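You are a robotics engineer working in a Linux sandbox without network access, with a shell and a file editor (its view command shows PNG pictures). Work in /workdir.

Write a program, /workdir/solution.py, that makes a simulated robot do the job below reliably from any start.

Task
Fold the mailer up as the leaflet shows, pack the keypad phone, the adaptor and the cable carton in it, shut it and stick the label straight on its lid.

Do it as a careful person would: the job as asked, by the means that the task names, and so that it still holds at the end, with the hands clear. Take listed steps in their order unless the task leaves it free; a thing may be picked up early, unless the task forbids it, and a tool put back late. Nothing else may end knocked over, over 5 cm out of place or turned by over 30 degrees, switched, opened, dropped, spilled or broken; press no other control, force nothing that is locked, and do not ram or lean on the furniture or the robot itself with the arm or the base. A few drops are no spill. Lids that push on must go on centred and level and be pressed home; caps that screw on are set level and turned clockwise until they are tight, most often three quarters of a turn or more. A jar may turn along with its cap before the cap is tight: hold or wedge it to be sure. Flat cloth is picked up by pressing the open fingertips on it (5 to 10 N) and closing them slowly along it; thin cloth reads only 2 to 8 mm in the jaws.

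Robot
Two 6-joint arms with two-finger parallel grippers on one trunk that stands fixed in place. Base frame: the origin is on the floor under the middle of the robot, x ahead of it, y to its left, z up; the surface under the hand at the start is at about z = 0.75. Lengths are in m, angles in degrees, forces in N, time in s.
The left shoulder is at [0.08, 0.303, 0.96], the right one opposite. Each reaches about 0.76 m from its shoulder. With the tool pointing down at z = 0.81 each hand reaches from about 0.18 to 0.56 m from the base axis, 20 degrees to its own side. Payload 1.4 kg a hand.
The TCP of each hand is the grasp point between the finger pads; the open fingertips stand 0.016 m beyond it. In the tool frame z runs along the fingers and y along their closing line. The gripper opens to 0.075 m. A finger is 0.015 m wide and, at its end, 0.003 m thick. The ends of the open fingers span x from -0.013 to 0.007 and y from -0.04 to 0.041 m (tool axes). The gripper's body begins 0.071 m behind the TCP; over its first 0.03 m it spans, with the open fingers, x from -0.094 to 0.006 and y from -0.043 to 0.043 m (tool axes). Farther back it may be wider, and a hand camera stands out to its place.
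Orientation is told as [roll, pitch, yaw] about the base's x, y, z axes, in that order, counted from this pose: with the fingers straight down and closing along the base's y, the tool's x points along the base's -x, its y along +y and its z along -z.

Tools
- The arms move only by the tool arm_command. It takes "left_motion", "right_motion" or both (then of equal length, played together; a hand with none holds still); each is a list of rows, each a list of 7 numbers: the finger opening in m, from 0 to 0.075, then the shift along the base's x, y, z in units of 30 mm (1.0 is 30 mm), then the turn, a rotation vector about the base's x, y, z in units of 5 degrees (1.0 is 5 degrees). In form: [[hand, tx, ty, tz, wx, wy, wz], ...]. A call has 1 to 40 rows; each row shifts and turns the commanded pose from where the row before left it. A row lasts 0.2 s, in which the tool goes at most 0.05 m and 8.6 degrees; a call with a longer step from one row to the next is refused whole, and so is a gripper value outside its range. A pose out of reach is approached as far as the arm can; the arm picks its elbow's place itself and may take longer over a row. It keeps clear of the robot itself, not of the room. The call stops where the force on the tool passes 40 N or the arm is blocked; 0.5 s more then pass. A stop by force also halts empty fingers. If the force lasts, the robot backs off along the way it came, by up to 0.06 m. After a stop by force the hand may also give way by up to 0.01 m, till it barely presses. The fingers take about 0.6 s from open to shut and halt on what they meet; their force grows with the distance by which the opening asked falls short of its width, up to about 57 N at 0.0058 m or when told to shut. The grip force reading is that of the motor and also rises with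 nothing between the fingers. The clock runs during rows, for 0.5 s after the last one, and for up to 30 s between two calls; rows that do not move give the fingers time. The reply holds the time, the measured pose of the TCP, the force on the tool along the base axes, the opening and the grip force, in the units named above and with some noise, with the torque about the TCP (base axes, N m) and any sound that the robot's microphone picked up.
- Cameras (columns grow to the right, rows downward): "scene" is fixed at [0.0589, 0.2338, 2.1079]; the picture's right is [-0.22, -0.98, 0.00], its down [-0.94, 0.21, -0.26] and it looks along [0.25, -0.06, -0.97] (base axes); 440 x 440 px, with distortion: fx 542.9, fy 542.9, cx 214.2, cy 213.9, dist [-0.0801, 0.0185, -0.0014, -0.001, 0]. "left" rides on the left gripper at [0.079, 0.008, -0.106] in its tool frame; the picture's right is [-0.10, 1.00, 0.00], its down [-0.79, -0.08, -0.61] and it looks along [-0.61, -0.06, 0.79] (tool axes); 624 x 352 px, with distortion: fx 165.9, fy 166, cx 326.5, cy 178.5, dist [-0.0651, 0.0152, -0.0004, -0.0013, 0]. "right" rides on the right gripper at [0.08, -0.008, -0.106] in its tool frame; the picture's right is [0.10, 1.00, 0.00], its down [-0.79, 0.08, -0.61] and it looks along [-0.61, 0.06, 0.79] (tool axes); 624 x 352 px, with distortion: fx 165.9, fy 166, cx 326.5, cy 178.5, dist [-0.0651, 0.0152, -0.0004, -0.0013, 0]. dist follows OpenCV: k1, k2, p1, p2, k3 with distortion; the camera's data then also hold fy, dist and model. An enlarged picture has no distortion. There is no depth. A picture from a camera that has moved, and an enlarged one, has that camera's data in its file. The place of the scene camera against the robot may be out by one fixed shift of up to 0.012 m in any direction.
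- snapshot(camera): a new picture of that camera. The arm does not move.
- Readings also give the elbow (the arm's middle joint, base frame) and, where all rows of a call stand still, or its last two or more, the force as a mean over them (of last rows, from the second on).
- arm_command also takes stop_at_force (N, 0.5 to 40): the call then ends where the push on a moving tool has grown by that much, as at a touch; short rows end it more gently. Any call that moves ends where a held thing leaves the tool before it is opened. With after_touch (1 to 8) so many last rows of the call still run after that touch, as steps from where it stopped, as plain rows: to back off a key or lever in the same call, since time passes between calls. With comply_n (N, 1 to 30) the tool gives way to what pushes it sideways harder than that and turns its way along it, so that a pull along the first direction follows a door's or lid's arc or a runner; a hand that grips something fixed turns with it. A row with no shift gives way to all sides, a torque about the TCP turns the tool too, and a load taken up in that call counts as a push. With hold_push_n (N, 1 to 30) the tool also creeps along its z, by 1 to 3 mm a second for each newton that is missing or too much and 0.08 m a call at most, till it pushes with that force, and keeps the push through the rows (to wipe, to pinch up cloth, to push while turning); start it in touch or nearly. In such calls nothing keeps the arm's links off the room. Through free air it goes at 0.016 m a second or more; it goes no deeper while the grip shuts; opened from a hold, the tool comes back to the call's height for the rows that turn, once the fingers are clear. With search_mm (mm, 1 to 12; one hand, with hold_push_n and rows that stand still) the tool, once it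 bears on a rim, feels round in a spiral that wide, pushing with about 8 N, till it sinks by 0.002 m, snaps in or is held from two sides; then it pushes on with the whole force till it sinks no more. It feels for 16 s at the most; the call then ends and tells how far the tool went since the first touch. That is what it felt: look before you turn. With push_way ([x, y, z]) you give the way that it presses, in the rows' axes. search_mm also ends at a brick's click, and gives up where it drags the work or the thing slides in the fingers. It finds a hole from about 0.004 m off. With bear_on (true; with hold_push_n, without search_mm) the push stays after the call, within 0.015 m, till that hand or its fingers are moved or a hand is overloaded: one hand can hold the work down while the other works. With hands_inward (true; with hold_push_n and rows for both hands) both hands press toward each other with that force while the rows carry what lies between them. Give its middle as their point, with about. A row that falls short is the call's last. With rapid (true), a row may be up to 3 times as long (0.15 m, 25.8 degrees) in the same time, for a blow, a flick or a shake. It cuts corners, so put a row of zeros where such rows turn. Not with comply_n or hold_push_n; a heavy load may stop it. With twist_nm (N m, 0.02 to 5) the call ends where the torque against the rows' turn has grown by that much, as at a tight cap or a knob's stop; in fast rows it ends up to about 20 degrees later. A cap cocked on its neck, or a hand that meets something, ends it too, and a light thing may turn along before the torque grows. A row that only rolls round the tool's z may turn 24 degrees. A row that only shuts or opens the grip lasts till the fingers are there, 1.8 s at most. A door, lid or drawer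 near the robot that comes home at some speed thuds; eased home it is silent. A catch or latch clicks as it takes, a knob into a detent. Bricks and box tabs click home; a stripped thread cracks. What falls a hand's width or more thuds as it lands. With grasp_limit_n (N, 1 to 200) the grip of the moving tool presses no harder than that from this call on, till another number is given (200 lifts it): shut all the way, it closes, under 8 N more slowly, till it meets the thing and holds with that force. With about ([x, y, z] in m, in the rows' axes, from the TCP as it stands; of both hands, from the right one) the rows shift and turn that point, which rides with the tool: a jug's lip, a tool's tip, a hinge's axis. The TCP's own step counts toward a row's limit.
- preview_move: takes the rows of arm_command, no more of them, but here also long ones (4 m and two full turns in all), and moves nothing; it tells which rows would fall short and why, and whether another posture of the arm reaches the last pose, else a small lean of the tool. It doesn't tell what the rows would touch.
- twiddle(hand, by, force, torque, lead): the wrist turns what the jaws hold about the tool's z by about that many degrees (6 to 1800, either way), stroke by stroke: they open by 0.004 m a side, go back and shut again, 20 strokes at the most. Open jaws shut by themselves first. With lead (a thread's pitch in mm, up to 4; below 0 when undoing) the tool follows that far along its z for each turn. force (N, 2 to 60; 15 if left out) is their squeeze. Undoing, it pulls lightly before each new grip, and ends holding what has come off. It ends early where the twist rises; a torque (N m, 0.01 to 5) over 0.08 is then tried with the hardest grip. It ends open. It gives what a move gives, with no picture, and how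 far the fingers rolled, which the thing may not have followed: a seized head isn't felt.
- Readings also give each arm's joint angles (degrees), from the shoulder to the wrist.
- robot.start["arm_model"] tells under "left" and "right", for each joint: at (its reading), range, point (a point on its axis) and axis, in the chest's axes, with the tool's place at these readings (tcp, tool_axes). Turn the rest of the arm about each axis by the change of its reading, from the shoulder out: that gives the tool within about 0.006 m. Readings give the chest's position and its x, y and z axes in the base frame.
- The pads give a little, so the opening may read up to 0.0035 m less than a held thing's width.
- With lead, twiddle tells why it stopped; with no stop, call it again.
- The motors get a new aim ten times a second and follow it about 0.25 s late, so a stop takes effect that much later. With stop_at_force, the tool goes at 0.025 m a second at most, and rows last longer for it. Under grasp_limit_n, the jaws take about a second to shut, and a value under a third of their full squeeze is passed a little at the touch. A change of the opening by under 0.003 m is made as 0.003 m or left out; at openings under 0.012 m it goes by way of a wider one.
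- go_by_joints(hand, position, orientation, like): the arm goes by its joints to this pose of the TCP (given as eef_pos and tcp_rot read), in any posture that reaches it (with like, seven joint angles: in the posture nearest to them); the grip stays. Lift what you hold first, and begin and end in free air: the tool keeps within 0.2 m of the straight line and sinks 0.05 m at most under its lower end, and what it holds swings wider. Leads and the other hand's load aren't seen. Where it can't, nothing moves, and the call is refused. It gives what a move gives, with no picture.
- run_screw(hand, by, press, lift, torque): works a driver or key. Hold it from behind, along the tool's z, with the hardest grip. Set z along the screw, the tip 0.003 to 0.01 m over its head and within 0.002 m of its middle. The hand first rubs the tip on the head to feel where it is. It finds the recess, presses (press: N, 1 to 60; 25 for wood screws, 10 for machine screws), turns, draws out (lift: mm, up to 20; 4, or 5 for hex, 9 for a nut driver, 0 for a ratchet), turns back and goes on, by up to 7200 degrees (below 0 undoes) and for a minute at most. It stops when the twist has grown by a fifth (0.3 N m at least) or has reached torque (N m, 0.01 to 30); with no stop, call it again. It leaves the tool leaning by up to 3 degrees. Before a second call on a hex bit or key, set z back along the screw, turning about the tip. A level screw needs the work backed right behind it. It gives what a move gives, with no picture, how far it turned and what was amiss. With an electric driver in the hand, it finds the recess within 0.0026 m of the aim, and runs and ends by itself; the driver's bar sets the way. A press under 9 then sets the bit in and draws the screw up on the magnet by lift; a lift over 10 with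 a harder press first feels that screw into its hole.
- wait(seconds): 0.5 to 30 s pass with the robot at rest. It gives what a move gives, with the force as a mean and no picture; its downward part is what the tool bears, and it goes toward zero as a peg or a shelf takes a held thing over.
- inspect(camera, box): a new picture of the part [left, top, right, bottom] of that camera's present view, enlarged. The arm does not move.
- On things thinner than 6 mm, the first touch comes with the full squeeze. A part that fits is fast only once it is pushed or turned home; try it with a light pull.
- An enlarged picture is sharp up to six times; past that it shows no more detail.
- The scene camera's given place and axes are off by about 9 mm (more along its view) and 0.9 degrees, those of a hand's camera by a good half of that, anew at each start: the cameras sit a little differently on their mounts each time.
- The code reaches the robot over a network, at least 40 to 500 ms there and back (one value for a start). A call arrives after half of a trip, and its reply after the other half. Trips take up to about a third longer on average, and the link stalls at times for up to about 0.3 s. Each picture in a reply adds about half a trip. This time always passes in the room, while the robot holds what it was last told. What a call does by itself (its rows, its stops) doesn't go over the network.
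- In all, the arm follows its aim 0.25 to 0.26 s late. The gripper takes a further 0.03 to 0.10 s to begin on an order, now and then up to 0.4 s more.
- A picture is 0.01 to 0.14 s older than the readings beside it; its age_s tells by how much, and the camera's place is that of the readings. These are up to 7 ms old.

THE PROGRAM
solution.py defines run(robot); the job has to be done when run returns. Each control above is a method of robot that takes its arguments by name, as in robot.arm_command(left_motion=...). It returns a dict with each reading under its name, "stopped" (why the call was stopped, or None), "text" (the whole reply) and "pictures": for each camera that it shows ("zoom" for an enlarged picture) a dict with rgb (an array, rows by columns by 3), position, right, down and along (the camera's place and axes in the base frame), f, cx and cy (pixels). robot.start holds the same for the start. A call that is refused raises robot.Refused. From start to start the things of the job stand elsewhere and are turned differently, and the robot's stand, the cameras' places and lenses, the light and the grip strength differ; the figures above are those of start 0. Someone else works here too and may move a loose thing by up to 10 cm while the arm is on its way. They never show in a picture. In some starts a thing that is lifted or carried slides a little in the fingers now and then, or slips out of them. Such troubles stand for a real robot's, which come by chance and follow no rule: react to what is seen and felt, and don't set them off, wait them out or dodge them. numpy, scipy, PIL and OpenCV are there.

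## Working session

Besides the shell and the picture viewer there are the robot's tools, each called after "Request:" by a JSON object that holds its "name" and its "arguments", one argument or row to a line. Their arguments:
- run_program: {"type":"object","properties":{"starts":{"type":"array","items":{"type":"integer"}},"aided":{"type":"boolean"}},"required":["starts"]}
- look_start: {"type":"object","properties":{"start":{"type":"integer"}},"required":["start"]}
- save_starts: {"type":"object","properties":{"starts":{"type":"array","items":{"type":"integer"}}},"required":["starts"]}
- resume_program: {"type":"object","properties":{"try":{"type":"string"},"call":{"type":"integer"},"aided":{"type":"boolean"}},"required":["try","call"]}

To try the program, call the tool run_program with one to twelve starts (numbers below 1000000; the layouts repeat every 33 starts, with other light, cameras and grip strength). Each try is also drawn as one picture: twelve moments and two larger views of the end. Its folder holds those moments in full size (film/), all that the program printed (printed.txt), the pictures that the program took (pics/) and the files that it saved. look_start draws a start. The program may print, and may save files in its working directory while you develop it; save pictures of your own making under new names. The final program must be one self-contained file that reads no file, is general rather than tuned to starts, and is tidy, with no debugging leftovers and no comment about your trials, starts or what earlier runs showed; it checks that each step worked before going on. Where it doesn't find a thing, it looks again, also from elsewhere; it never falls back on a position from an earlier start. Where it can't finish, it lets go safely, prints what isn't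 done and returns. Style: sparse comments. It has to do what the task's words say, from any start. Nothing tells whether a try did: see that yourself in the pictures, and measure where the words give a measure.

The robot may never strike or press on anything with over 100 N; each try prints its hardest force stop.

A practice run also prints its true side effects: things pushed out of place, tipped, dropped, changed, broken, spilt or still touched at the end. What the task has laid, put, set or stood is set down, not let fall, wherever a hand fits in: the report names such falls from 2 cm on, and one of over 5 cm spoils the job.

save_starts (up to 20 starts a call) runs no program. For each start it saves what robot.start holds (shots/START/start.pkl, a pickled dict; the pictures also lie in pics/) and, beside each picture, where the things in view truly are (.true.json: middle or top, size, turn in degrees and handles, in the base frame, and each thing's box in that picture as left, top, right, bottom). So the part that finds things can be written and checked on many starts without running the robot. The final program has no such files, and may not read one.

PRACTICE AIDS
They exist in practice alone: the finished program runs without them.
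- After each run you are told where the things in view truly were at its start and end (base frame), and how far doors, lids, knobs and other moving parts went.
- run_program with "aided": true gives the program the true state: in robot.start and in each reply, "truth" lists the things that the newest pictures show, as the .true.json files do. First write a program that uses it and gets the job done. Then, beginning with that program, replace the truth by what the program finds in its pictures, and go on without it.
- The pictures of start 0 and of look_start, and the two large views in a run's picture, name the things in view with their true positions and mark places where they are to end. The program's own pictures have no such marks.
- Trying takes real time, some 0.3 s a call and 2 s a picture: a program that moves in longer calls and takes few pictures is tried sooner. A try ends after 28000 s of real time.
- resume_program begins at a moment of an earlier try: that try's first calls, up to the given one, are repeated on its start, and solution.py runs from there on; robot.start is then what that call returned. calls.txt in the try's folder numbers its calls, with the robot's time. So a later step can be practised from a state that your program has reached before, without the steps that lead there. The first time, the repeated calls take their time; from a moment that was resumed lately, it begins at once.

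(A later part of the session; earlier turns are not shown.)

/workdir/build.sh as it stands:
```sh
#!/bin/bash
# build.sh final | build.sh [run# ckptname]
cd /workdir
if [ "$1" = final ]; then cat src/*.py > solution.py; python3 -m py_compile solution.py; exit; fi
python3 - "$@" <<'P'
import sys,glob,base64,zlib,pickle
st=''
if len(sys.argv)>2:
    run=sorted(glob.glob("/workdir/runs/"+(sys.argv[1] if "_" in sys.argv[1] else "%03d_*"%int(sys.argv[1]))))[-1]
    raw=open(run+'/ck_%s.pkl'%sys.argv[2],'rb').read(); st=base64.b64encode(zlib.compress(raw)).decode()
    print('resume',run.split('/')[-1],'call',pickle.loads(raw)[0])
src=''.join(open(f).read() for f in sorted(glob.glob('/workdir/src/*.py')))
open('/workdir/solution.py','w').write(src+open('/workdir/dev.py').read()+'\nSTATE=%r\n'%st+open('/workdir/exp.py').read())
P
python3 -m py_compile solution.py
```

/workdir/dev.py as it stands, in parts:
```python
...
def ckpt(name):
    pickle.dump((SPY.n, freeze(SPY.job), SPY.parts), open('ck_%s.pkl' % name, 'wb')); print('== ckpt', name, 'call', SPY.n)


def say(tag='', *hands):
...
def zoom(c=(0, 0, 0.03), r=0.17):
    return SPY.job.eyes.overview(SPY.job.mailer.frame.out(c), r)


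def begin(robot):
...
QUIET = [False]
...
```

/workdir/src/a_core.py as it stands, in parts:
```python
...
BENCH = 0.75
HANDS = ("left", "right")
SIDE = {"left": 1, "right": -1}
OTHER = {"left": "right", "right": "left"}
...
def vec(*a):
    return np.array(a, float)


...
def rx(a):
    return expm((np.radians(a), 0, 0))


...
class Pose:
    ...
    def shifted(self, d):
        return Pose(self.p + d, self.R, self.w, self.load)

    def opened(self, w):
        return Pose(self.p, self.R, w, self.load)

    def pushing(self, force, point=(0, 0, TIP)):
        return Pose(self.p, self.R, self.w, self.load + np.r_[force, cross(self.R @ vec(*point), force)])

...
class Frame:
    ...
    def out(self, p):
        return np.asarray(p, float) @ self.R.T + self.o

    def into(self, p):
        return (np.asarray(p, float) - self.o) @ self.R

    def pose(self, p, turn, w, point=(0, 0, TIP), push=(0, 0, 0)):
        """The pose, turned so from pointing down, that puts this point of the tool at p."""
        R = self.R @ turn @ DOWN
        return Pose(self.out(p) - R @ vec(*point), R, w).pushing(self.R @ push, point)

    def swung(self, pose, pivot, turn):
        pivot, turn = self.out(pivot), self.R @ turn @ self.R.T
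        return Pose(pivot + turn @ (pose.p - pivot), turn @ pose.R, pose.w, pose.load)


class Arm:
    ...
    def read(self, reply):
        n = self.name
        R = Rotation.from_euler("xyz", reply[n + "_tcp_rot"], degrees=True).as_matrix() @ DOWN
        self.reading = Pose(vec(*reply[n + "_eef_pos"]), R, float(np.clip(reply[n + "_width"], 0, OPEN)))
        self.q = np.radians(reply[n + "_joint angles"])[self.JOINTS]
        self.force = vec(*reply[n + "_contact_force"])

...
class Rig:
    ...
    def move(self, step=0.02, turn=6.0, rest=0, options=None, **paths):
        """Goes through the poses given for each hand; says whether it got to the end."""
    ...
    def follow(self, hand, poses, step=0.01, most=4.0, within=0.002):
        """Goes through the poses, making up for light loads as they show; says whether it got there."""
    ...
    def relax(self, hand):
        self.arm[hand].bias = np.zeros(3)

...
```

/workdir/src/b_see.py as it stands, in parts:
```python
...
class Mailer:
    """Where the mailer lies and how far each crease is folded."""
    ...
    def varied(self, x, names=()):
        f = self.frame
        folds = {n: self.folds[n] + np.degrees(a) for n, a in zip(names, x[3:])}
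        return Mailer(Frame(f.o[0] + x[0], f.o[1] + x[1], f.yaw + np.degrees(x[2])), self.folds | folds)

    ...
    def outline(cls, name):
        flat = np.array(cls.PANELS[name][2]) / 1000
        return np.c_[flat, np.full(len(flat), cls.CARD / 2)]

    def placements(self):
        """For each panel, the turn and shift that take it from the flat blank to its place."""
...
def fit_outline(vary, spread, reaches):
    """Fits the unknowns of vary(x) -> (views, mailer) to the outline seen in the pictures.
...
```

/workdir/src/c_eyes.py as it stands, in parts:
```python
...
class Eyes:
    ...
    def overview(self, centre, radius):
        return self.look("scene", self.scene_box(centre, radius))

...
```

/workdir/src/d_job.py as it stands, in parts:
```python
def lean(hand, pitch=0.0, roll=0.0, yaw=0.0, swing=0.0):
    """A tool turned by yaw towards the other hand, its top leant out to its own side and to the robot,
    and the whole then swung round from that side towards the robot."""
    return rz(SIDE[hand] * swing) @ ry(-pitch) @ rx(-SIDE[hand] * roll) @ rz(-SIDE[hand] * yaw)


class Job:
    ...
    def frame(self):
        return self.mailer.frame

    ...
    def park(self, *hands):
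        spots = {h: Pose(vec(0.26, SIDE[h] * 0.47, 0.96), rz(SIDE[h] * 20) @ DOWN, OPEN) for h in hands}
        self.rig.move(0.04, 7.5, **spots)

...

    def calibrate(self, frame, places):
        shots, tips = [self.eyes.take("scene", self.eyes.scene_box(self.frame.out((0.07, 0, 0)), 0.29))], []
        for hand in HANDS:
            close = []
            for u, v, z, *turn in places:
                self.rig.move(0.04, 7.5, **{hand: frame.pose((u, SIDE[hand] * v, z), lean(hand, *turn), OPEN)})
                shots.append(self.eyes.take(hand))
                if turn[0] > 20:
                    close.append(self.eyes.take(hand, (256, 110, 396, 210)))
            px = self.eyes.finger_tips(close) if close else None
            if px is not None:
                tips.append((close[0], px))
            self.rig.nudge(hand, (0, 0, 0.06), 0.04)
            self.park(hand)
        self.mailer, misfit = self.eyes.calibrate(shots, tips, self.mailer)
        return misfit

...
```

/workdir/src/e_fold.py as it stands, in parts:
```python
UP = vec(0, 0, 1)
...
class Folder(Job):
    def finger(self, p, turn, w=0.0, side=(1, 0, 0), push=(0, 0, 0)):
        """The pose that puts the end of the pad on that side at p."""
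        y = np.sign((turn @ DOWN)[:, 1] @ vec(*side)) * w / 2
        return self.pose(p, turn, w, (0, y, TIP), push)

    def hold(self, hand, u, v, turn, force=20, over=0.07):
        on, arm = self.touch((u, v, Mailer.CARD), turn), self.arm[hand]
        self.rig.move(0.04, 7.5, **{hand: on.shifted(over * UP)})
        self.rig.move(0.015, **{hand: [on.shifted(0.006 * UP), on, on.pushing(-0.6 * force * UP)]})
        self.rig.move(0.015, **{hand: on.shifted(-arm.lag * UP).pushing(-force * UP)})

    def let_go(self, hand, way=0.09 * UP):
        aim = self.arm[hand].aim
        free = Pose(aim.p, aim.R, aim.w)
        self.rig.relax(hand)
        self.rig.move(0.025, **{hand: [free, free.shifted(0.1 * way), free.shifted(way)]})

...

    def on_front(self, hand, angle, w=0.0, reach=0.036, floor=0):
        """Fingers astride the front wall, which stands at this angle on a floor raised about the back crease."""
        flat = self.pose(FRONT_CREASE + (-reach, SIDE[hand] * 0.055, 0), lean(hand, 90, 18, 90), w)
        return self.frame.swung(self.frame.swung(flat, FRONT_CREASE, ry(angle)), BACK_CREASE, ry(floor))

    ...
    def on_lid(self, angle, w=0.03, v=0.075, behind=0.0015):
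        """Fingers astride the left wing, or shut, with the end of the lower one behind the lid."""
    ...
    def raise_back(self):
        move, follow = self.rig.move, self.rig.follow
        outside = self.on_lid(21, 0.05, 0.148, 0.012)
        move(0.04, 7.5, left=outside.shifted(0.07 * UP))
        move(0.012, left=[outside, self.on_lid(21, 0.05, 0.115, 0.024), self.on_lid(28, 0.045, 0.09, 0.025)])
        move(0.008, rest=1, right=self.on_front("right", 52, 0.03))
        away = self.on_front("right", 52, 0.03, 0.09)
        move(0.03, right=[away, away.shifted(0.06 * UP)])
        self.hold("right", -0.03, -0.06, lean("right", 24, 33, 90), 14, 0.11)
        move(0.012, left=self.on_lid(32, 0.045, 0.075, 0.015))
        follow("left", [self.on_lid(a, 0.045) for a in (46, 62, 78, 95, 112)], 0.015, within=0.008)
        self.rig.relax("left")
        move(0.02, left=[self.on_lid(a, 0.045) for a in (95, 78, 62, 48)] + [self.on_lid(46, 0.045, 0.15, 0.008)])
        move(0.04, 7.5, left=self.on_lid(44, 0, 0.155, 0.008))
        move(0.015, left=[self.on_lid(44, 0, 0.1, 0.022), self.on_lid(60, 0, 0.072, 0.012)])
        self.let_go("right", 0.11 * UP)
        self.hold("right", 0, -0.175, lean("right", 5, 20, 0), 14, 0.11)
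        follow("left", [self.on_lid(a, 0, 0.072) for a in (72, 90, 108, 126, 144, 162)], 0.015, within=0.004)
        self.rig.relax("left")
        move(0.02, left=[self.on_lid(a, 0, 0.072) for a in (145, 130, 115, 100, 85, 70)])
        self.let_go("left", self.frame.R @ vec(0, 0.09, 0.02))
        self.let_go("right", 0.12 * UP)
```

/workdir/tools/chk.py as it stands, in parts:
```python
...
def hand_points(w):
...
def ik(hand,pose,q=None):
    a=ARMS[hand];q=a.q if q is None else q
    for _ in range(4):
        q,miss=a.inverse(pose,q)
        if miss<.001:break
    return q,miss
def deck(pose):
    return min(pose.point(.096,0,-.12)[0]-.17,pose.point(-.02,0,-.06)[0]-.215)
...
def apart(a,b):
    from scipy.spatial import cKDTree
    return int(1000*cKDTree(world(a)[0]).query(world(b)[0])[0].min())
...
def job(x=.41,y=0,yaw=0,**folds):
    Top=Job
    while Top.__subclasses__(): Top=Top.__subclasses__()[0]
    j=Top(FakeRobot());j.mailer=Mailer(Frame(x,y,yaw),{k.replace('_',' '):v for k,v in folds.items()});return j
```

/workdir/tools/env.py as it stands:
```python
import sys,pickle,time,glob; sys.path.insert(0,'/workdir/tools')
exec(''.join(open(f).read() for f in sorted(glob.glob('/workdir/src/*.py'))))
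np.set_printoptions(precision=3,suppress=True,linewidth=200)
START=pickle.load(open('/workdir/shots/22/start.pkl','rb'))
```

```bash
cd /workdir
python3 - <<'P'
s=open('src/e_fold.py').read()
i=s.index('        move(0.015, left=[self.on_lid(44, 0, 0.1, 0.022)')
s=s[:i]+'''        self.let_go("right", 0.11 * UP)
        self.hold("right", 0, -0.175, lean("right", 5, 20, 0), 14, 0.11)
        move(0.015, left=[self.on_lid(44, 0, 0.1, 0.022), self.on_lid(60, 0, 0.072, 0.012)])
        follow("left", [self.on_lid(a, 0, 0.072) for a in (78, 96, 114, 132, 150)], 0.015, within=0.008)
        self.rig.relax("left")
        move(0.02, left=[self.on_lid(a, 0, 0.072) for a in (132, 115, 100, 85, 70)])
        self.let_go("left", self.frame.R @ vec(0, 0.09, 0.02))
        self.let_go("right", 0.12 * UP)
'''
open('src/e_fold.py','w').write(s)
P
cat > tools/opt.py <<'P'
exec(open('/workdir/tools/chk.py').read())
from scipy.spatial import ConvexHull
import functools, itertools
HULL={n:ConvexHull(Mailer.outline(n)[:,:2]).equations for n in Mailer.PANELS}
@functools.lru_cache(None)
def hp(w):
    P,t=hand_points(w); return P,t=='tip',np.isin(t,('tip','fin'))
def short(name): return ''.join(x[0] for x in name.split()[:-1])+name.split()[-1]
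def gaps(pose,mailer,things=True):
    """name -> (tip, finger, rest) clearance in mm; negative = passes through"""
    P,tip,fin=hp(round(pose.w,3)); P=P@pose.R.T+pose.p; out={}
    def note(n,d): out[n]=(d[tip].min()*1e3,d[fin&~tip].min()*1e3,d[~fin].min()*1e3)
    note('bench',P[:,2]-BENCH)
    if things:
        Q=mailer.frame.into(P); note('THINGS',np.where((Q[:,1]>np.where(abs(Q[:,0])<.06,.235,.15))|(Q[:,0]>.28),Q[:,2]-.024,1.))
    for name,(R,tt) in (mailer._pl if hasattr(mailer,'_pl') else mailer.__dict__.setdefault('_pl',mailer.placements())).items():
        Q=(P-tt)@R; e=(Q[:,:2]@HULL[name][:,:2].T+HULL[name][:,2]).max(1); z=Q[:,2]-.0015; dz=abs(z)-.0015
        d=np.where(e>0,np.hypot(e,np.maximum(dz,0)),dz)
        inside=(e<0)&(dz<.02)
        if inside.any() and z[inside].min()<0<z[inside].max() and d.min()<.003:
            side=1 if z[inside].max()>-z[inside].min() else -1
            d=np.where(inside&(z*side<0),-np.minimum(abs(z)+.0015,-e),d)
        note(short(name),d)
    return out
def reach(hand,poses):
    q=None;worst=0;Q=[]
    for p in poses:
        q,miss=ik(hand,p,q);worst=max(worst,miss);Q.append(np.degrees(q))
    return worst,np.array(Q)
def show(hand,poses,mailers,tags=None,limit=8):
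    q=None
    for k,(p,m) in enumerate(zip(poses,mailers)):
        q,miss=ik(hand,p,q)
        print(tags[k] if tags is not None else k,np.round(np.degrees(q)).astype(int),'MISS %.0f'%(miss*1000) if miss>.001 else '','DECK %.0f'%(deck(p)*1000) if deck(p)<0.005 else '',
              ' '.join('%s:%s'%(n,'/'.join('%.0f'%x if x<limit else '' for x in g)) for n,g in gaps(p,m).items() if min(g)<limit))
P
cat > /tmp/t.py <<'P'
exec(open('/workdir/tools/opt.py').read())
j=job(.41,0,0)
def earpose(j,which,e,wall,turn,r=.04,h=.026,off=.004):
    m=Mailer(j.frame,{'back':78,'front':85,which:wall,'left %s ear'%which:e})
    R,t=m.placements()['left %s ear'%which]
    s=1 if which=='back' else -1
    p=R@vec(s*(.054+h),.0922+r,-off)+t
    return j.pose(j.frame.into(p),turn,0),m
for which,wall in (('back',78),('front',85)):
  ear='l'+which[0]+'ear'
  for e in (0,45,90,120,145):
    res=[]
    for pitch,roll,yaw in itertools.product((0,15,30,45),(15,30,45,60),(-45,0,45,90)):
        p,m=earpose(j,which,e,wall,lean('left',pitch,roll,yaw))
        g=gaps(p,m); c=min(min(v) for n,v in g.items() if n!=ear); own=min(g[ear][1:])
        res.append((min(c,15)+2*min(own,0)+min(0,deck(p)*1e3),pitch,roll,yaw))
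    res.sort(reverse=True); print(which,e,' '.join('%.0f:%d,%d,%d'%r for r in res[:14]))
P
time python3 /tmp/t.py
```

```text
back 0 10:45,15,90 10:45,30,90 5:30,30,90 2:45,15,-45 1:0,45,0 1:30,15,90 1:45,30,-45 -1:15,45,0 -3:45,15,45 -3:30,45,0 -4:45,45,-45 -5:30,30,-45 -6:30,15,-45 -6:0,30,-45
back 45 15:15,60,0 13:30,45,0 11:15,30,-45 10:45,45,-45 9:30,45,-45 8:0,45,0 7:30,30,-45 7:0,60,0 6:45,30,-45 6:15,45,0 5:0,30,-45 4:15,45,90 4:30,15,90 3:45,15,-45
back 90 15:45,45,-45 15:45,30,-45 15:45,15,0 15:30,45,-45 15:30,30,-45 15:15,45,90 14:30,15,0 12:30,15,-45 12:15,45,-45 11:30,30,0 10:30,45,0 10:30,30,45 10:30,45,90 10:30,30,90
back 120 15:45,45,-45 15:45,15,0 15:30,30,45 15:15,45,90 12:15,30,90 12:30,45,90 12:45,30,-45 12:30,30,90 11:30,15,45 9:30,15,90 8:30,15,0 7:45,15,-45 7:30,45,-45 6:15,15,90
back 145 15:45,15,0 15:30,45,90 15:30,30,90 15:30,15,90 14:15,30,90 13:45,30,-45 13:15,15,90 11:45,30,0 9:45,15,-45 9:30,30,45 8:15,45,90 8:45,15,45 8:30,15,45 2:45,45,-45
front 0 15:45,15,90 15:30,30,90 15:30,15,90 14:15,30,90 11:15,15,90 11:45,30,90 11:45,15,-45 10:45,15,45 10:15,30,-45 10:30,15,-45 9:0,30,-45 8:45,30,-45 8:30,30,-45 7:15,45,90
front 45 15:45,30,90 15:45,30,-45 15:45,15,-45 15:30,30,-45 15:30,15,-45 15:15,60,0 15:15,30,-45 15:15,15,-45 15:0,45,0 15:0,30,-45 15:30,30,90 13:15,45,0 13:30,45,0 12:0,15,-45
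front 90 15:45,30,-45 15:30,45,-45 15:30,30,0 15:30,30,-45 15:15,60,0 15:15,45,0 15:15,45,-45 15:15,30,0 15:15,30,-45 15:15,15,0 15:0,45,90 15:0,30,-45 14:30,45,0 14:30,15,0
front 120 15:30,45,-45 15:15,60,0 15:15,45,0 15:15,45,-45 15:15,30,0 15:15,30,-45 14:0,45,90 13:30,45,0 13:15,30,45 12:15,45,45 12:30,30,-45 11:0,30,-45 11:0,45,-45 10:15,15,-45
front 145 12:15,45,0 11:0,45,90 10:15,60,0 10:0,30,-45 9:15,30,0 9:0,45,-45 8:15,45,-45 7:0,15,90 7:0,30,90 7:0,30,45 6:0,45,45 5:0,45,0 5:0,15,45 5:0,30,0
real	0m5.579s
user	0m3.736s
sys	0m0.170s
```

```bash
cd /workdir; python3 - <<'P'
s=open('src/e_fold.py').read()
s=s.replace('''    def on_front(self, hand, angle, w=0.0, reach=0.036, floor=0):''','''    def on_front(self, hand, angle, w=0.0, reach=0.036, floor=0, v=0.055, roll=18):''')
s=s.replace("(-reach, SIDE[hand] * 0.055, 0), lean(hand, 90, 18, 90), w)","(-reach, SIDE[hand] * v, 0), lean(hand, 90, roll, 90), w)")
s+='''
    def grip(self, hand, angle, w=0.0, reach=0.034):
        return self.on_front(hand, angle, w, reach, v=0.032, roll=28)

    def take_front(self, hand):
        """Pinches the front wall and stands it up, pressing the mailer on the bench."""
        angle, move = self.mailer.folds["front"], self.rig.move
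        above = self.grip(hand, angle, 0.034, 0.085)
        move(0.04, 7.5, **{hand: above.shifted(0.05 * UP)})
        self.rig.follow(hand, [above], 0.02, 0)
        move(0.01, **{hand: self.grip(hand, angle, 0.034)})
        move(0.008, rest=3, **{hand: self.grip(hand, angle)})
        self.stand_front(hand, 84)

    def stand_front(self, hand, angle, force=12):
        self.rig.move(0.01, **{hand: self.grip(hand, angle).pushing(-force * UP)})
        self.mailer.folds["front"] = angle

    def on_panel(self, name, fold, flat, turn):
        """The shut fingers at a point given on the flat blank, carried along with this panel at this fold."""
        R, t = Mailer(self.frame, self.mailer.folds | {name: fold}).placements()[name]
        return self.pose(self.frame.into(R @ vec(*flat) + t), turn, 0)

    def fold_ear(self, hand, wall):
        name, s = f"{hand} {wall} ear", 1 if wall == "back" else -1
        turn = lean(hand, 30, 30, 90) if wall == "back" else lean(hand, 8, 36, -35)

        def at(fold, out=0.04, behind=0.004):
            return self.on_panel(name, fold, (s * 0.08, SIDE[hand] * (0.0922 + out), -behind), turn)

        first = at(0, 0.075, 0.016)
        self.rig.move(0.04, 7.5, **{hand: first.shifted(self.frame.R @ vec(-0.02, SIDE[hand] * 0.03, 0.09))})
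        self.rig.move(0.015, **{hand: [first, at(0, 0.04, 0.014)]})
        self.rig.follow(hand, [at(a) for a in range(22, 155, 22)], within=0.005)
        self.rig.relax(hand)
        self.rig.move(0.015, **{hand: [at(a) for a in (130, 105, 80, 55)] + [at(50, 0.07, 0.01)]})
        self.rig.move(0.04, **{hand: self.arm[hand].aim.shifted(self.frame.R @ vec(-0.01, SIDE[hand] * 0.02, 0.08))})
        self.mailer.folds[name] = 78
'''
open('src/e_fold.py','w').write(s)
P
cat > /tmp/t.py <<'P'
exec(open('/workdir/tools/opt.py').read())
for y in (0,.11):
 j=job(.41,y,0,back=78,front=84)
 show('right',[j.grip('right',50,.034,.085),j.grip('right',50,.034),j.grip('right',84)],[Mailer(j.frame,dict(back=78,front=f)) for f in (50,50,84)])
 for wall in ('back','front'):
  hand='left';name=f'left {wall} ear';s=1 if wall=='back' else -1
  turn = lean(hand, 30, 30, 90) if wall == "back" else lean(hand, 8, 36, -35)
  at=lambda fold,out=.04,behind=.004: j.on_panel(name, fold, (s * 0.08, SIDE[hand] * (0.0922 + out), -behind), turn)
  E=[0,0,22,66,110,154,75]
  poses=[at(0,.075,.016),at(0,.04,.014)]+[at(e) for e in E[2:-1]]+[at(50,.07,.01)]
  show('left',poses,[Mailer(j.frame,j.mailer.folds|{name:e}) for e in E],E); print(apart(poses[-2],j.grip('right',84)))
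P
python3 /tmp/t.py
```

```text
0 [ 61  10 151 -27 105 -46]   
1 [ 55  23 149 -39 101 -51]   
2 [ 39  25 119  13  72 -49]   front:-5/-10/
0 [ 13  29 127 -12  67 -78]   THINGS:-5/0/
0 [ 19  31 125 -13  71 -73]   lbear:-15/-12/ lwing://5
22 [ 20  26 131 -15  72 -71]   lbear:-9/-6/
66 [ 25  23 135 -17  74 -68]   lbear:-4/-5/
110 [ 30  24 133 -17  78 -64]   lbear:-0/-1/
154 [ 32  29 126 -15  79 -62]   lbear:2/6/
75 [ 20  19 141 -17  71 -72]   
11
0 [  1  27 133  11  54  36]   THINGS:-1/2/
0 [  8  27 133   6  55  44]   THINGS:/5/ lfear:5/1/
22 [  7  30 126  10  55  44]   lfear:-3/0/
66 [ 10  34 119  12  56  47]   lfear:1/4/
110 [ 14  35 117  10  57  52]   lfear:-2/2/ lwing://7
154 [ 19  34 121   5  59  57]   front:/6/ lfear:-2/-1/
75 [  4  35 116  18  55  40]   
53
0 [ 69  26 126 -15 111 -40]   
1 [ 65  35 124 -24 108 -43]   
2 [ 50  38  97  18  77 -38]   front:-5/-10/
0 [ -5  29 126  -2  58 -95]   THINGS:-5/0/
0 [  1  28 128  -7  60 -89]   lbear:-15/-12/ lwing://5
22 [  1  23 135  -8  61 -89]   lbear:-9/-6/
66 [  5  19 141 -11  62 -85]   lbear:-4/-5/
110 [ 11  18 142 -14  66 -80]   lbear:-0/-1/
154 [ 15  22 137 -15  68 -76]   lbear:2/6/
75 [ -2  16 143  -8  59 -92]   
11
0 [-20  33 123  31  54  11]   THINGS:-1/2/
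0 [-13  30 126  25  53  18]   THINGS:/5/ lfear:5/1/
22 [-12  33 120  28  53  20]   lfear:-3/0/
66 [ -8  35 115  28  53  25]   lfear:1/4/
110 [ -3  35 116  24  54  31]   lfear:-2/2/ lwing://7
154 [  1  32 122  17  54  36]   front:/6/ lfear:-2/-1/
75 [-13  39 108  35  53  19]   
53
```

```bash
cd /workdir; python3 - <<'P'
s=open('src/e_fold.py').read()
s=s.replace("(s * 0.08, SIDE[hand] * (0.0922 + out), -behind)","(s * 0.088, SIDE[hand] * (0.0922 + out), -behind)")
s=s.replace("def at(fold, out=0.04, behind=0.004)","def at(fold, out=0.041, behind=0.004)").replace("first = at(0, 0.075, 0.016)","first = at(0, 0.07, 0.018)").replace("at(0, 0.04, 0.014)","at(0, 0.043, 0.017)")
s=s.replace('''        self.let_go("right", 0.12 * UP)
''','''        self.let_go("right", 0.12 * UP)
        self.mailer.folds |= {"front": 50, "back": 77}
''')
open('src/e_fold.py','w').write(s)
s=open('src/d_job.py').read()
s=s.replace('''    def calibrate(self''','''    def track(self, *names):
        """Measures the mailer's place and these folds anew."""
        view, mailer = self.eyes.overview(self.frame.out((0.02, 0, 0.03)), 0.27), self.mailer
        x, covariance, share = fit_outline(lambda x: ([view], mailer.varied(x, names)),
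                                           vec(0.02, 0.02, 0.1, *[0.2] * len(names)), (16, 12, 8, 5, 3, 3))
        self.mailer = mailer.varied(x, names)
        return share

    def calibrate(self''')
open('src/d_job.py','w').write(s)
s=open('dev.py').read()
s+='''

_track = Job.track


def _tracked(self, *a, **k):
    r = _track(self, *a, **k); f = self.frame
    print('   track', np.round(f.o[:2] * 1000), '%.1f' % f.yaw, {n: round(self.mailer.folds[n]) for n in a}, np.round(r, 2)); say('seen')
    return r


Job.track = _tracked
'''
open('dev.py','w').write(s)
P
cat > exp.py <<'P'
def run(robot):
    j=begin(robot)
    QUIET[0]=True
    j.raise_back(); j.park(*HANDS); j.track('front','back'); ckpt('back')
    QUIET[0]=False
    j.take_front('right'); j.track('back'); ckpt('held')
    j.fold_ear('left','back'); j.fold_ear('left','front'); j.park('left'); j.track('back','left back ear','left front ear'); ckpt('ears')
P
./build.sh 41 cracked
```

```text
resume 041_start22 call 99
```

Request:
{"name": "resume_program", "arguments": {
  "try": "041_start22",
  "call": 99,
  "aided": true
}}

```text
start 22: the program ran to its end; ended at 286 s after 62 calls; force stops 0; side effects: mp box front is still touched; picture: runs/046_start22/film.png
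truly, at the start (base frame, m): mailer middle [0.383, -0.005, 0.751], turned -96.0 degrees; keypad phone middle [0.407, 0.303, 0.758], turned 165.0 degrees; mailer inside top [0.387, -0.005, 0.753], turned -96.0 degrees; adaptor middle [0.557, 0.204, 0.761], turned -84.0 degrees; cable carton middle [0.68, 0.129, 0.759], turned 166.0 degrees; label middle [0.544, -0.313, 0.825], turned -106.0 degrees; mailer right front ear middle [0.287, -0.111, 0.751], turned to -0.0 degrees (shut 90.0, open 0.0); mailer right outer wall middle [0.369, -0.132, 0.751], turned to -0.0 degrees (shut 90.0, open 0.0); mailer right wall top middle [0.365, -0.166, 0.751], turned to 0.0 degrees (shut 90.0, open 0.0); mailer front wall middle [0.299, 0.005, 0.751], turned to -0.0 degrees (shut 90.0, open 0.0); mailer right inner wall middle [0.361, -0.2, 0.751], turned to 0.0 degrees (shut 90.0, open 0.0); mailer right back ear middle [0.454, -0.13, 0.751], turned to 0.0 degrees (shut 90.0, open 0.0); mailer back wall middle [0.468, -0.014, 0.751], turned to -0.0 degrees (shut 90.0, open 0.0); mailer left front ear middle [0.313, 0.12, 0.751], turned to -0.0 degrees (shut 90.0, open 0.0); mailer left wall top middle [0.401, 0.157, 0.751], turned to 0.0 degrees (shut 90.0, open 0.0); mailer left inner wall middle [0.405, 0.191, 0.751], turned to 0.0 degrees (shut 90.0, open 0.0)
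truly, at the end (base frame, m): mailer middle [0.422, 0.01, 0.751], turned -91.0 degrees; keypad phone middle [0.407, 0.303, 0.758], turned 165.0 degrees; mailer inside top [0.426, 0.01, 0.753], turned -91.0 degrees; adaptor middle [0.557, 0.204, 0.761], turned -84.0 degrees; cable carton middle [0.68, 0.129, 0.759], turned 166.0 degrees; label middle [0.544, -0.313, 0.825], turned -106.0 degrees; mailer front wall middle [0.364, 0.011, 0.782], turned to 82.7 degrees (shut 90.0, open 0.0); mailer right front ear middle [0.362, -0.105, 0.781], turned to 0.0 degrees (shut 90.0, open 0.0); mailer right outer wall middle [0.419, -0.118, 0.752], turned to 0.1 degrees (shut 90.0, open 0.0); mailer left front ear middle [0.39, 0.107, 0.784], turned to 80.3 degrees (shut 90.0, open 0.0); mailer back wall middle [0.496, 0.008, 0.776], turned to 52.0 degrees (shut 90.0, open 0.0); mailer right wall top middle [0.418, -0.153, 0.752], turned to -0.7 degrees (shut 90.0, open 0.0); mailer right back ear middle [0.492, -0.108, 0.775], turned to -1.2 degrees (shut 90.0, open 0.0); mailer right inner wall middle [0.418, -0.187, 0.752], turned to 0.6 degrees (shut 90.0, open 0.0); mailer left back ear middle [0.479, 0.108, 0.789], turned to 71.1 degrees (shut 90.0, open 0.0); mailer left outer wall middle [0.425, 0.137, 0.752], turned to 0.1 degrees (shut 90.0, open 0.0)
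truly, parts that move: mailer right front ear turns from 90 (shut) to 0 (open) degrees: -0 at the start, -0 to -0 on the way, 0 at the end; mailer right outer wall turns from 90 (shut) to 0 (open) degrees: -0 at the start, -0.2 to 2.4 on the way, 0.1 at the end; mailer right wall top turns from 90 (shut) to 0 (open) degrees: 0 at the start, -0.7 to 1 on the way, -0.7 at the end; mailer front wall turns from 90 (shut) to 0 (open) degrees: -0 at the start, -0 to 82.7 on the way, 82.7 at the end; mailer right inner wall turns from 90 (shut) to 0 (open) degrees: 0 at the start, 0 to 1.3 on the way, 0.6 at the end; mailer right back ear turns from 90 (shut) to 0 (open) degrees: 0 at the start, -6.4 to 0.2 on the way, -1.2 at the end; mailer back wall turns from 90 (shut) to 0 (open) degrees: -0 at the start, -0 to 109.6 on the way, 52 at the end; mailer left front ear turns from 90 (shut) to 0 (open) degrees: -0 at the start, -0 to 155.1 on the way, 80.3 at the end
   track [406.  11.] -1.2 {'front': 49, 'back': 73} 0.87
130 seen m[11 -4 2] -1 
== ckpt back call 130
131 take_fron+4 R[-106 -32 117] F[-1 -1 1] w33 m[11 -4 2] -1 bw=72 fw=50 l=2
132 follow+4 R[-109 -31 68] F[-1 0 2] w33 m[11 -4 2] -1 bw=72 fw=50 l=2
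133 follow+4 R[-110 -32 65] F[0 -1 1] w33 m[11 -4 2] -1 bw=72 fw=50 l=2
134 take_fron+6 R[-77 -32 28] F[-1 0 1] w33 m[11 -4 2] -1 bw=72 fw=50 l=2
135 take_fron+7 R[-75 -30 29] F[0 -1 1] w2 g56 m[11 -3 2] 0 bw=71 fw=49 l=2
136 stand_fro+1 R[-56 -31 32] F[-2 0 12] w2 g56 m[16 -1 1] 0 bw=70 fw=82 l=2
   track [411.  15.] -0.8 {'back': 70} 0.56
137 seen m[11 -4 1] -0 bw=70 fw=82 l=2
== ckpt held call 137
138 fold_ear+8 L[65 192 115] F[-2 0 0] w0 m[11 -4 1] -0 bw=70 fw=82
139 fold_ear+9 L[88 150 26] F[0 4 2] w0 m[11 -4 1] -0 bw=67 fw=82 lbe=-3
140 follow+4 L[62 146 35] F[2 1 0] w0 m[11 -4 1] -0 bw=74 fw=82 lbe=23
141 follow+4 L[44 128 41] F[1 4 1] w0 m[11 -4 1] -0 bw=72 fw=82 lbe=56
142 follow+4 L[31 108 45] F[2 1 -2] w0 m[11 -4 1] -0 bw=73 fw=82 lbe=80
143 follow+4 L[25 94 49] F[1 1 -2] w0 m[11 -4 1] -0 bw=71 fw=82 lbe=96
144 follow+4 L[26 81 48] F[-1 2 0] w0 m[11 -4 1] -0 bw=66 fw=82 lbe=112
145 follow+4 L[31 67 45] F[-2 1 1] w0 m[11 -4 1] -0 bw=62 fw=82 lbe=126 l=2
146 follow+4 L[43 56 42] F[-2 2 1] w0 m[11 -4 1] -0 bw=57 fw=82 lbe=142 l=2
147 fold_ear+12 L[20 144 46] F[1 -1 0] w0 m[11 -4 1] -0 bw=52 fw=82 lbe=71
148 fold_ear+13 L[12 166 128] F[1 0 -1] w0 m[11 -4 1] -0 bw=52 fw=82 lbe=71
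149 fold_ear+8 L[-98 192 120] F[0 -1 0] w0 m[11 -4 1] -0 bw=52 fw=83
150 fold_ear+9 L[-78 133 33] F[1 1 -2] w0 m[11 -4 1] -0 bw=52 fw=83 lbe=71
151 follow+4 L[-51 131 35] F[-3 2 0] w0 m[11 -4 1] -0 bw=52 fw=83 lbe=71 lfe=20
152 follow+4 L[-37 125 37] F[-3 1 0] w0 m[11 -4 1] -0 bw=52 fw=83 lbe=71 lfe=38
153 follow+4 L[-20 115 37] F[-5 1 2] w0 m[11 -4 1] -0 bw=52 fw=83 lbe=71 lfe=60
154 follow+4 L[-15 103 39] F[-2 1 0] w0 m[11 -4 1] -0 bw=52 fw=83 lbe=71 lfe=81
155 follow+4 L[-14 83 41] F[-1 3 0] w0 m[11 -4 1] -0 bw=52 fw=83 lbe=71 lfe=109
156 follow+4 L[-20 68 40] F[2 1 -1] w0 m[11 -4 1] -0 bw=52 fw=83 lbe=71 lfe=131
157 follow+4 L[-32 57 40] F[3 0 -1] w0 m[11 -4 1] -0 bw=52 fw=83 lbe=71 lfe=155
158 fold_ear+12 L[-10 146 38] F[-2 0 0] w0 m[11 -4 1] -0 bw=52 fw=83 lbe=71 lfe=80
159 fold_ear+13 L[-21 165 118] F[-1 0 0] w0 m[11 -4 1] -0 bw=52 fw=83 lbe=71 lfe=80
   track [411.  14.] -0.9 {'back': 52, 'left back ear': 78, 'left front ear': 80} 0.62
161 seen m[11 -4 1] -0 bw=52 fw=83 lbe=71 lfe=80
== ckpt ears call 161
```

```bash
cd /workdir
cat >> src/e_fold.py <<'P'

    def stand_back(self, hand="left"):
        move, rest = self.rig.move, self.mailer.folds["back"] - 6
        outside = self.on_lid(rest, 0, 0.16, 0.01)
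        move(0.04, 7.5, left=outside.shifted(0.04 * UP))
        move(0.02, left=[outside, self.on_lid(rest, 0, 0.09, 0.02)] + [self.on_lid(a, 0, 0.072) for a in (rest + 12, 80, 94)])
        move(0.02, left=[self.on_lid(68, 0, 0.072, 0.01), self.on_lid(66, 0, 0.165, 0.01)])
        self.mailer.folds["back"] = 72

    def on_side(self, hand, outer, over=0, w=0.0, roll=0, reach=0.04, behind=0.004):
        """The leading fingertip on the inner wall, which is rolled so far over the outer wall."""
        folds = {f"{hand} outer": outer, f"{hand} top": over / 2, f"{hand} inner": over / 2}
        R, t = Mailer(self.frame, folds).placements()[f"{hand} inner"]
        p = self.frame.into(R @ vec(0, SIDE[hand] * (0.1656 + reach), -behind) + t)
        return self.finger(p, lean(hand, 20, roll), w, (0, -SIDE[hand], 0))

    def raise_side(self, hand):
        move, holder, s = self.rig.move, OTHER[hand], SIDE[hand]
        tipped = self.frame.swung(self.grip(holder, 78), (0, -s * 0.11, 0), rx(s * 10))
        outside = self.on_side(hand, 14, roll=45, reach=0.085)
        move(0.04, 7.5, **{hand: outside.shifted(0.07 * UP)})
        move(0.01, **{holder: [self.grip(holder, 78), tipped]})
        move(0.015, **{hand: [outside, self.on_side(hand, 16, roll=48, reach=0.048), self.on_side(hand, 26, roll=55, reach=0.044)]})
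        move(0.01, **{holder: self.grip(holder, 78)})
        self.stand_front(holder, 78)
        self.rig.follow(hand, [self.on_side(hand, a, roll=r) for a, r in ((42, 55), (58, 50), (74, 40), (90, 25))], within=0.005)
        self.stand_front(holder, 88)

    def roll_side(self, hand):
        path = [self.on_side(hand, 92, a, w, roll) for a, w, roll in
                ((22, 0, 15), (45, 0.02, 8), (68, 0.045, 4), (90, 0.058, 0), (112, 0.058, 0), (135, 0.05, 0), (155, 0.036, 0))]
        self.rig.follow(hand, path, most=8, within=0.005)
        self.rig.relax(hand)
        self.rig.move(0.008, rest=3, **{hand: self.pose((0, SIDE[hand] * 0.0923, 0.022), lean(hand, 20), 0)})
        self.rig.move(0.02, rest=1, **{hand: self.arm[hand].aim.opened(0.04)})
        self.let_go(hand)
P
cat > /tmp/t.py <<'P'
exec(open('/workdir/tools/opt.py').read())
for y in (0,.11):
 j=job(.41,y,0,back=72,front=84,left_back_ear=85,left_front_ear=85)
 S=[(14,0,0,45,.085),(16,0,0,48,.048),(26,0,0,55,.044),(42,0,0,55,.04),(74,0,0,40,.04),(90,0,0,25,.04),(92,22,0,15,.04),(92,45,.02,8,.04),(92,68,.045,4,.04),(92,90,.058,0,.04),(92,112,.058,0,.04),(92,135,.05,0,.04),(92,155,.036,0,.04)]
 poses=[j.on_side('left',*s) for s in S]+[j.pose((0,.0923,.022),lean('left',20),.01)]; S.append((90,180))
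 show('left',poses,[Mailer(j.frame,j.mailer.folds|{'left outer':max(26,s[0]),'left top':s[1]/2,'left inner':s[1]/2}) for s in S],[s[:2] for s in S]); print([apart(p,j.grip('right',84)) for p in poses])
P
python3 /tmp/t.py
```

```text
(14, 0) [-12  35 115  23  42 -18]   THINGS:6//
(16, 0) [ -8  36 118  15  40 -11]   linner:/6/
(26, 0) [ -8  37 115  20  33 -14]   linner:-3/-6/
(42, 0) [ -5  32 116  18  34  -8]   linner:-1/-4/
(74, 0) [  9  19 119  16  53  10]   linner:1/2/
(90, 0) [ 20  17 114  22  73  20]   linner:1/3/
(92, 22) [ 27  20 107  28  86  26]   linner:1/4/
(92, 45) [ 31  24 103  32  93  29]   linner:1/6/
(92, 68) [ 33  26 102  33  97  31]   linner:1/8/
(92, 90) [ 34  29 100  34 101  32]   linner:2//
(92, 112) [ 34  31 102  30 101  32]   linner:2//
(92, 135) [ 34  32 104  27 101  32]   lfear:8/8/ linner:3/8/
(92, 155) [ 33  33 105  25 101  32]   lfear:4/4/ lbear:8/6/ louter:6/6/ linner:3/6/
(90, 180) [ 32  33 107  22 101  31]   lfear:-0/-5/ lbear:4/1/ louter:-7/-14/ ltop:/2/ linner:-7/-14/
[256, 224, 210, 182, 123, 88, 54, 34, 17, 7, 17, 23, 31, 42]
(14, 0) [-28  45  96  49  42 -41]   THINGS:6//
(16, 0) [-24  44 101  43  39 -37]   linner:/6/
(26, 0) [-24  47  95  54  34 -43]   linner:-3/-6/
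(42, 0) [-22  42  99  52  34 -39]   linner:-1/-4/
(74, 0) [-10  22 113  33  47 -12]   linner:1/2/
(90, 0) [  2  14 117  28  66   2]   linner:1/3/
(92, 22) [ 11  13 116  29  79  10]   linner:1/4/
(92, 45) [ 15  15 115  29  87  14]   linner:1/6/
(92, 68) [ 17  17 115  28  92  16]   linner:1/8/
(92, 90) [ 19  19 115  26  96  18]   linner:2//
(92, 112) [ 19  21 117  23  96  18]   linner:2//
(92, 135) [ 18  23 119  19  96  17]   lfear:8/8/ linner:3/8/
(92, 155) [ 18  24 120  17  96  17]   lfear:4/4/ lbear:8/6/ louter:6/6/ linner:3/6/
(90, 180) [ 17  25 121  14  96  16]   lfear:-0/-5/ lbear:4/1/ louter:-7/-14/ ltop:/2/ linner:-7/-14/
[256, 224, 210, 182, 123, 88, 54, 34, 17, 7, 17, 23, 31, 42]
```

```bash
cd /workdir; sed -i 's/v=0.032, roll=28)/v=0.04, roll=32)/' src/e_fold.py
cat > exp.py <<'P'
def run(robot):
    j=begin(robot)
    QUIET[0]=True
    j.take_front('right'); j.track('back'); ckpt('held')
    j.fold_ear('left','back'); j.fold_ear('left','front'); j.park('left'); j.track('back','left back ear','left front ear')
    QUIET[0]=False
    j.stand_back(); ckpt('ears')
    j.raise_side('left'); ckpt('up'); zoom()
    j.roll_side('left'); j.park('left'); ckpt('left'); zoom()
P
./build.sh 46 back
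```

```text
resume 046_start22 call 130
```

Request:
{"name": "resume_program", "arguments": {
  "try": "046_start22",
  "call": 130,
  "aided": true
}}

```text
start 22: the program ran to its end; ended at 333 s after 58 calls; force stops 0; side effects: mp box front is still touched; picture: runs/047_start22/film.png
truly, at the start (base frame, m): mailer middle [0.383, -0.005, 0.751], turned -96.0 degrees; keypad phone middle [0.407, 0.303, 0.758], turned 165.0 degrees; mailer inside top [0.387, -0.005, 0.753], turned -96.0 degrees; adaptor middle [0.557, 0.204, 0.761], turned -84.0 degrees; cable carton middle [0.68, 0.129, 0.759], turned 166.0 degrees; label middle [0.544, -0.313, 0.825], turned -106.0 degrees; mailer right front ear middle [0.287, -0.111, 0.751], turned to -0.0 degrees (shut 90.0, open 0.0); mailer right outer wall middle [0.369, -0.132, 0.751], turned to -0.0 degrees (shut 90.0, open 0.0); mailer right wall top middle [0.365, -0.166, 0.751], turned to 0.0 degrees (shut 90.0, open 0.0); mailer front wall middle [0.299, 0.005, 0.751], turned to -0.0 degrees (shut 90.0, open 0.0); mailer right inner wall middle [0.361, -0.2, 0.751], turned to 0.0 degrees (shut 90.0, open 0.0); mailer right back ear middle [0.454, -0.13, 0.751], turned to 0.0 degrees (shut 90.0, open 0.0); mailer back wall middle [0.468, -0.014, 0.751], turned to -0.0 degrees (shut 90.0, open 0.0); mailer left front ear middle [0.313, 0.12, 0.751], turned to -0.0 degrees (shut 90.0, open 0.0); mailer left wall top middle [0.401, 0.157, 0.751], turned to 0.0 degrees (shut 90.0, open 0.0); mailer left inner wall middle [0.405, 0.191, 0.751], turned to 0.0 degrees (shut 90.0, open 0.0)
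truly, at the end (base frame, m): mailer middle [0.423, 0.01, 0.751], turned -92.0 degrees; keypad phone middle [0.407, 0.303, 0.758], turned 165.0 degrees; mailer inside top [0.427, 0.01, 0.753], turned -92.0 degrees; adaptor middle [0.557, 0.204, 0.761], turned -84.0 degrees; cable carton middle [0.68, 0.129, 0.759], turned 166.0 degrees; label middle [0.544, -0.313, 0.825], turned -106.0 degrees; mailer front wall middle [0.368, 0.012, 0.783], turned to 87.3 degrees (shut 90.0, open 0.0); mailer right front ear middle [0.364, -0.104, 0.782], turned to 0.0 degrees (shut 90.0, open 0.0); mailer right outer wall middle [0.419, -0.117, 0.752], turned to 0.7 degrees (shut 90.0, open 0.0); mailer right wall top middle [0.418, -0.152, 0.752], turned to 1.1 degrees (shut 90.0, open 0.0); mailer back wall middle [0.49, 0.008, 0.78], turned to 65.8 degrees (shut 90.0, open 0.0); mailer right back ear middle [0.486, -0.108, 0.779], turned to -1.1 degrees (shut 90.0, open 0.0); mailer left front ear middle [0.395, 0.106, 0.783], turned to 84.2 degrees (shut 90.0, open 0.0); mailer right inner wall middle [0.416, -0.186, 0.754], turned to 1.3 degrees (shut 90.0, open 0.0); mailer left inner wall middle [0.427, 0.121, 0.824], turned to 62.4 degrees (shut 90.0, open 0.0); mailer lid middle [0.523, 0.007, 0.857], turned to 1.8 degrees (shut 90.0, open 0.0)
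truly, parts that move: mailer right front ear turns from 90 (shut) to 0 (open) degrees: -0 at the start, -0 to -0 on the way, 0 at the end; mailer right outer wall turns from 90 (shut) to 0 (open) degrees: -0 at the start, -0.2 to 2.5 on the way, 0.7 at the end; mailer right wall top turns from 90 (shut) to 0 (open) degrees: 0 at the start, -0.7 to 5.3 on the way, 1.1 at the end; mailer front wall turns from 90 (shut) to 0 (open) degrees: -0 at the start, -0 to 87.3 on the way, 87.3 at the end; mailer right inner wall turns from 90 (shut) to 0 (open) degrees: 0 at the start, 0 to 1.3 on the way, 1.3 at the end; mailer right back ear turns from 90 (shut) to 0 (open) degrees: 0 at the start, -6.4 to 0.2 on the way, -1.1 at the end; mailer back wall turns from 90 (shut) to 0 (open) degrees: -0 at the start, -0 to 109.6 on the way, 65.8 at the end; mailer left front ear turns from 90 (shut) to 0 (open) degrees: -0 at the start, -0 to 154.3 on the way, 84.2 at the end
4.] -0.9 {'back': 52, 'left back ear': 80, 'left front ear': 80} 0.63
161 seen m[11 -4 1] -0 bw=52 fw=83 lbe=70 lfe=80
162 stand_bac+3 L[156 156 124] F[-5 -2 1] w0 m[11 -4 1] -0 bw=52 fw=83 lbe=70 lfe=80
163 stand_bac+4 L[56 70 119] F[3 1 -1] w0 m[11 -4 2] -0 bw=93 fw=83 lbe=70 lfe=80 llwg=5 l=3
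164 stand_bac+5 L[119 164 107] F[-3 -2 1] w0 m[11 -4 1] -0 bw=72 fw=83 lbe=70 lfe=80 llwg=2
== ckpt ears call 164
165 raise_sid+4 L[1 244 102] F[3 2 -1] w0 m[11 -4 1] -0 bw=72 fw=83 lfe=80
166 raise_sid+5 R[-57 -48 51] F[0 1 3] w2 g56 m[14 -5 24] -0 t9 bw=71 fw=77 lfe=80 row=2 rwt=5
167 raise_sid+6 L[1 202 42] F[-2 0 0] w0 m[15 -6 24] -1 t9 bw=71 fw=77 lbe=70 lfe=80 low=3 row=2 rwt=5
168 raise_sid+7 R[-58 -37 40] F[-1 -2 1] w2 g56 m[15 0 5] -0 t3 bw=70 fw=74 lbe=70 lfe=80 liw=7 low=19 lwt=8
169 stand_fro+1 R[-63 -42 31] F[-1 -1 16] w2 g56 m[13 -4 1] -1 bw=70 fw=77 lbe=70 lfe=80 liw=7 low=19 lwt=8
170 follow+4 L[2 185 67] F[2 2 0] w0 m[13 -4 1] -1 fw=77 lbe=70 lfe=80 liw=10 low=30 lwt=11
171 follow+4 L[1 157 90] F[1 2 -1] w0 m[13 -4 1] -1 fw=77 lbe=70 lfe=80 liw=7 low=50 lwt=8
172 follow+4 L[0 131 106] F[4 2 -1] w0 m[13 -4 1] -1 fw=77 lbe=78 lfe=82 liw=7 low=66 lwt=8
173 follow+4 L[-1 102 110] F[0 1 -1] w0 m[13 -4 1] -1 fw=77 lbe=86 lfe=87 liw=6 low=83 lwt=7
174 stand_fro+1 R[-56 -43 33] F[-3 -3 14] w2 g56 m[13 -4 1] -1 fw=87 lbe=86 lfe=89 liw=6 low=83 lwt=7
== ckpt up call 174
176 follow+4 L[-1 84 111] F[-2 2 0] w0 m[13 -4 1] -1 fw=87 lbe=90 lfe=90 liw=8 low=90 lwt=9
177 follow+4 L[0 75 103] F[-3 3 1] w20 m[13 -4 1] -1 fw=87 lbe=91 lfe=90 liw=14 low=90 lwt=29
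178 follow+4 L[0 71 89] F[-3 2 1] w45 m[13 -4 1] -1 bw=66 fw=87 lbe=94 lfe=90 liw=14 low=90 lwt=52
179 follow+4 L[0 70 75] F[-3 2 2] w58 m[13 -4 1] -1 bw=66 fw=87 lbe=94 lfe=89 liw=22 low=90 lwt=62
180 follow+4 L[1 74 60] F[-1 0 4] w58 m[13 -4 1] -1 bw=66 fw=87 lbe=92 lfe=89 liw=36 low=88 lwt=67
181 follow+4 L[2 81 44] F[1 -1 3] w50 m[13 -4 1] -1 bw=66 fw=87 lbe=92 lfe=89 liw=68 low=89 lwt=60
182 follow+4 L[3 83 36] F[-1 0 5] w36 m[13 -4 1] -1 bw=66 fw=87 lbe=89 lfe=89 liw=88 low=88 lwt=54
183 follow+4 L[3 83 33] F[-1 -1 5] w36 m[13 -4 1] -1 bw=66 fw=87 lbe=89 lfe=89 liw=92 low=88 lwt=52
184 roll_side+5 L[3 91 32] F[-3 1 9] w15 g52 m[13 -4 1] -1 bw=66 fw=87 lbe=90 lfe=90 liw=118 low=90 lwt=49
185 roll_side+6 L[5 84 29] F[-1 -1 3] w40 m[13 -4 1] -1 bw=66 fw=87 lbe=89 lfe=89 liw=102 low=89 lwt=44
186 let_go+4 L[-1 89 110] F[0 0 -1] w40 m[13 -4 1] -1 fw=87 lbe=72 lfe=84 liw=62 low=50 lwt=33
== ckpt left call 187
```

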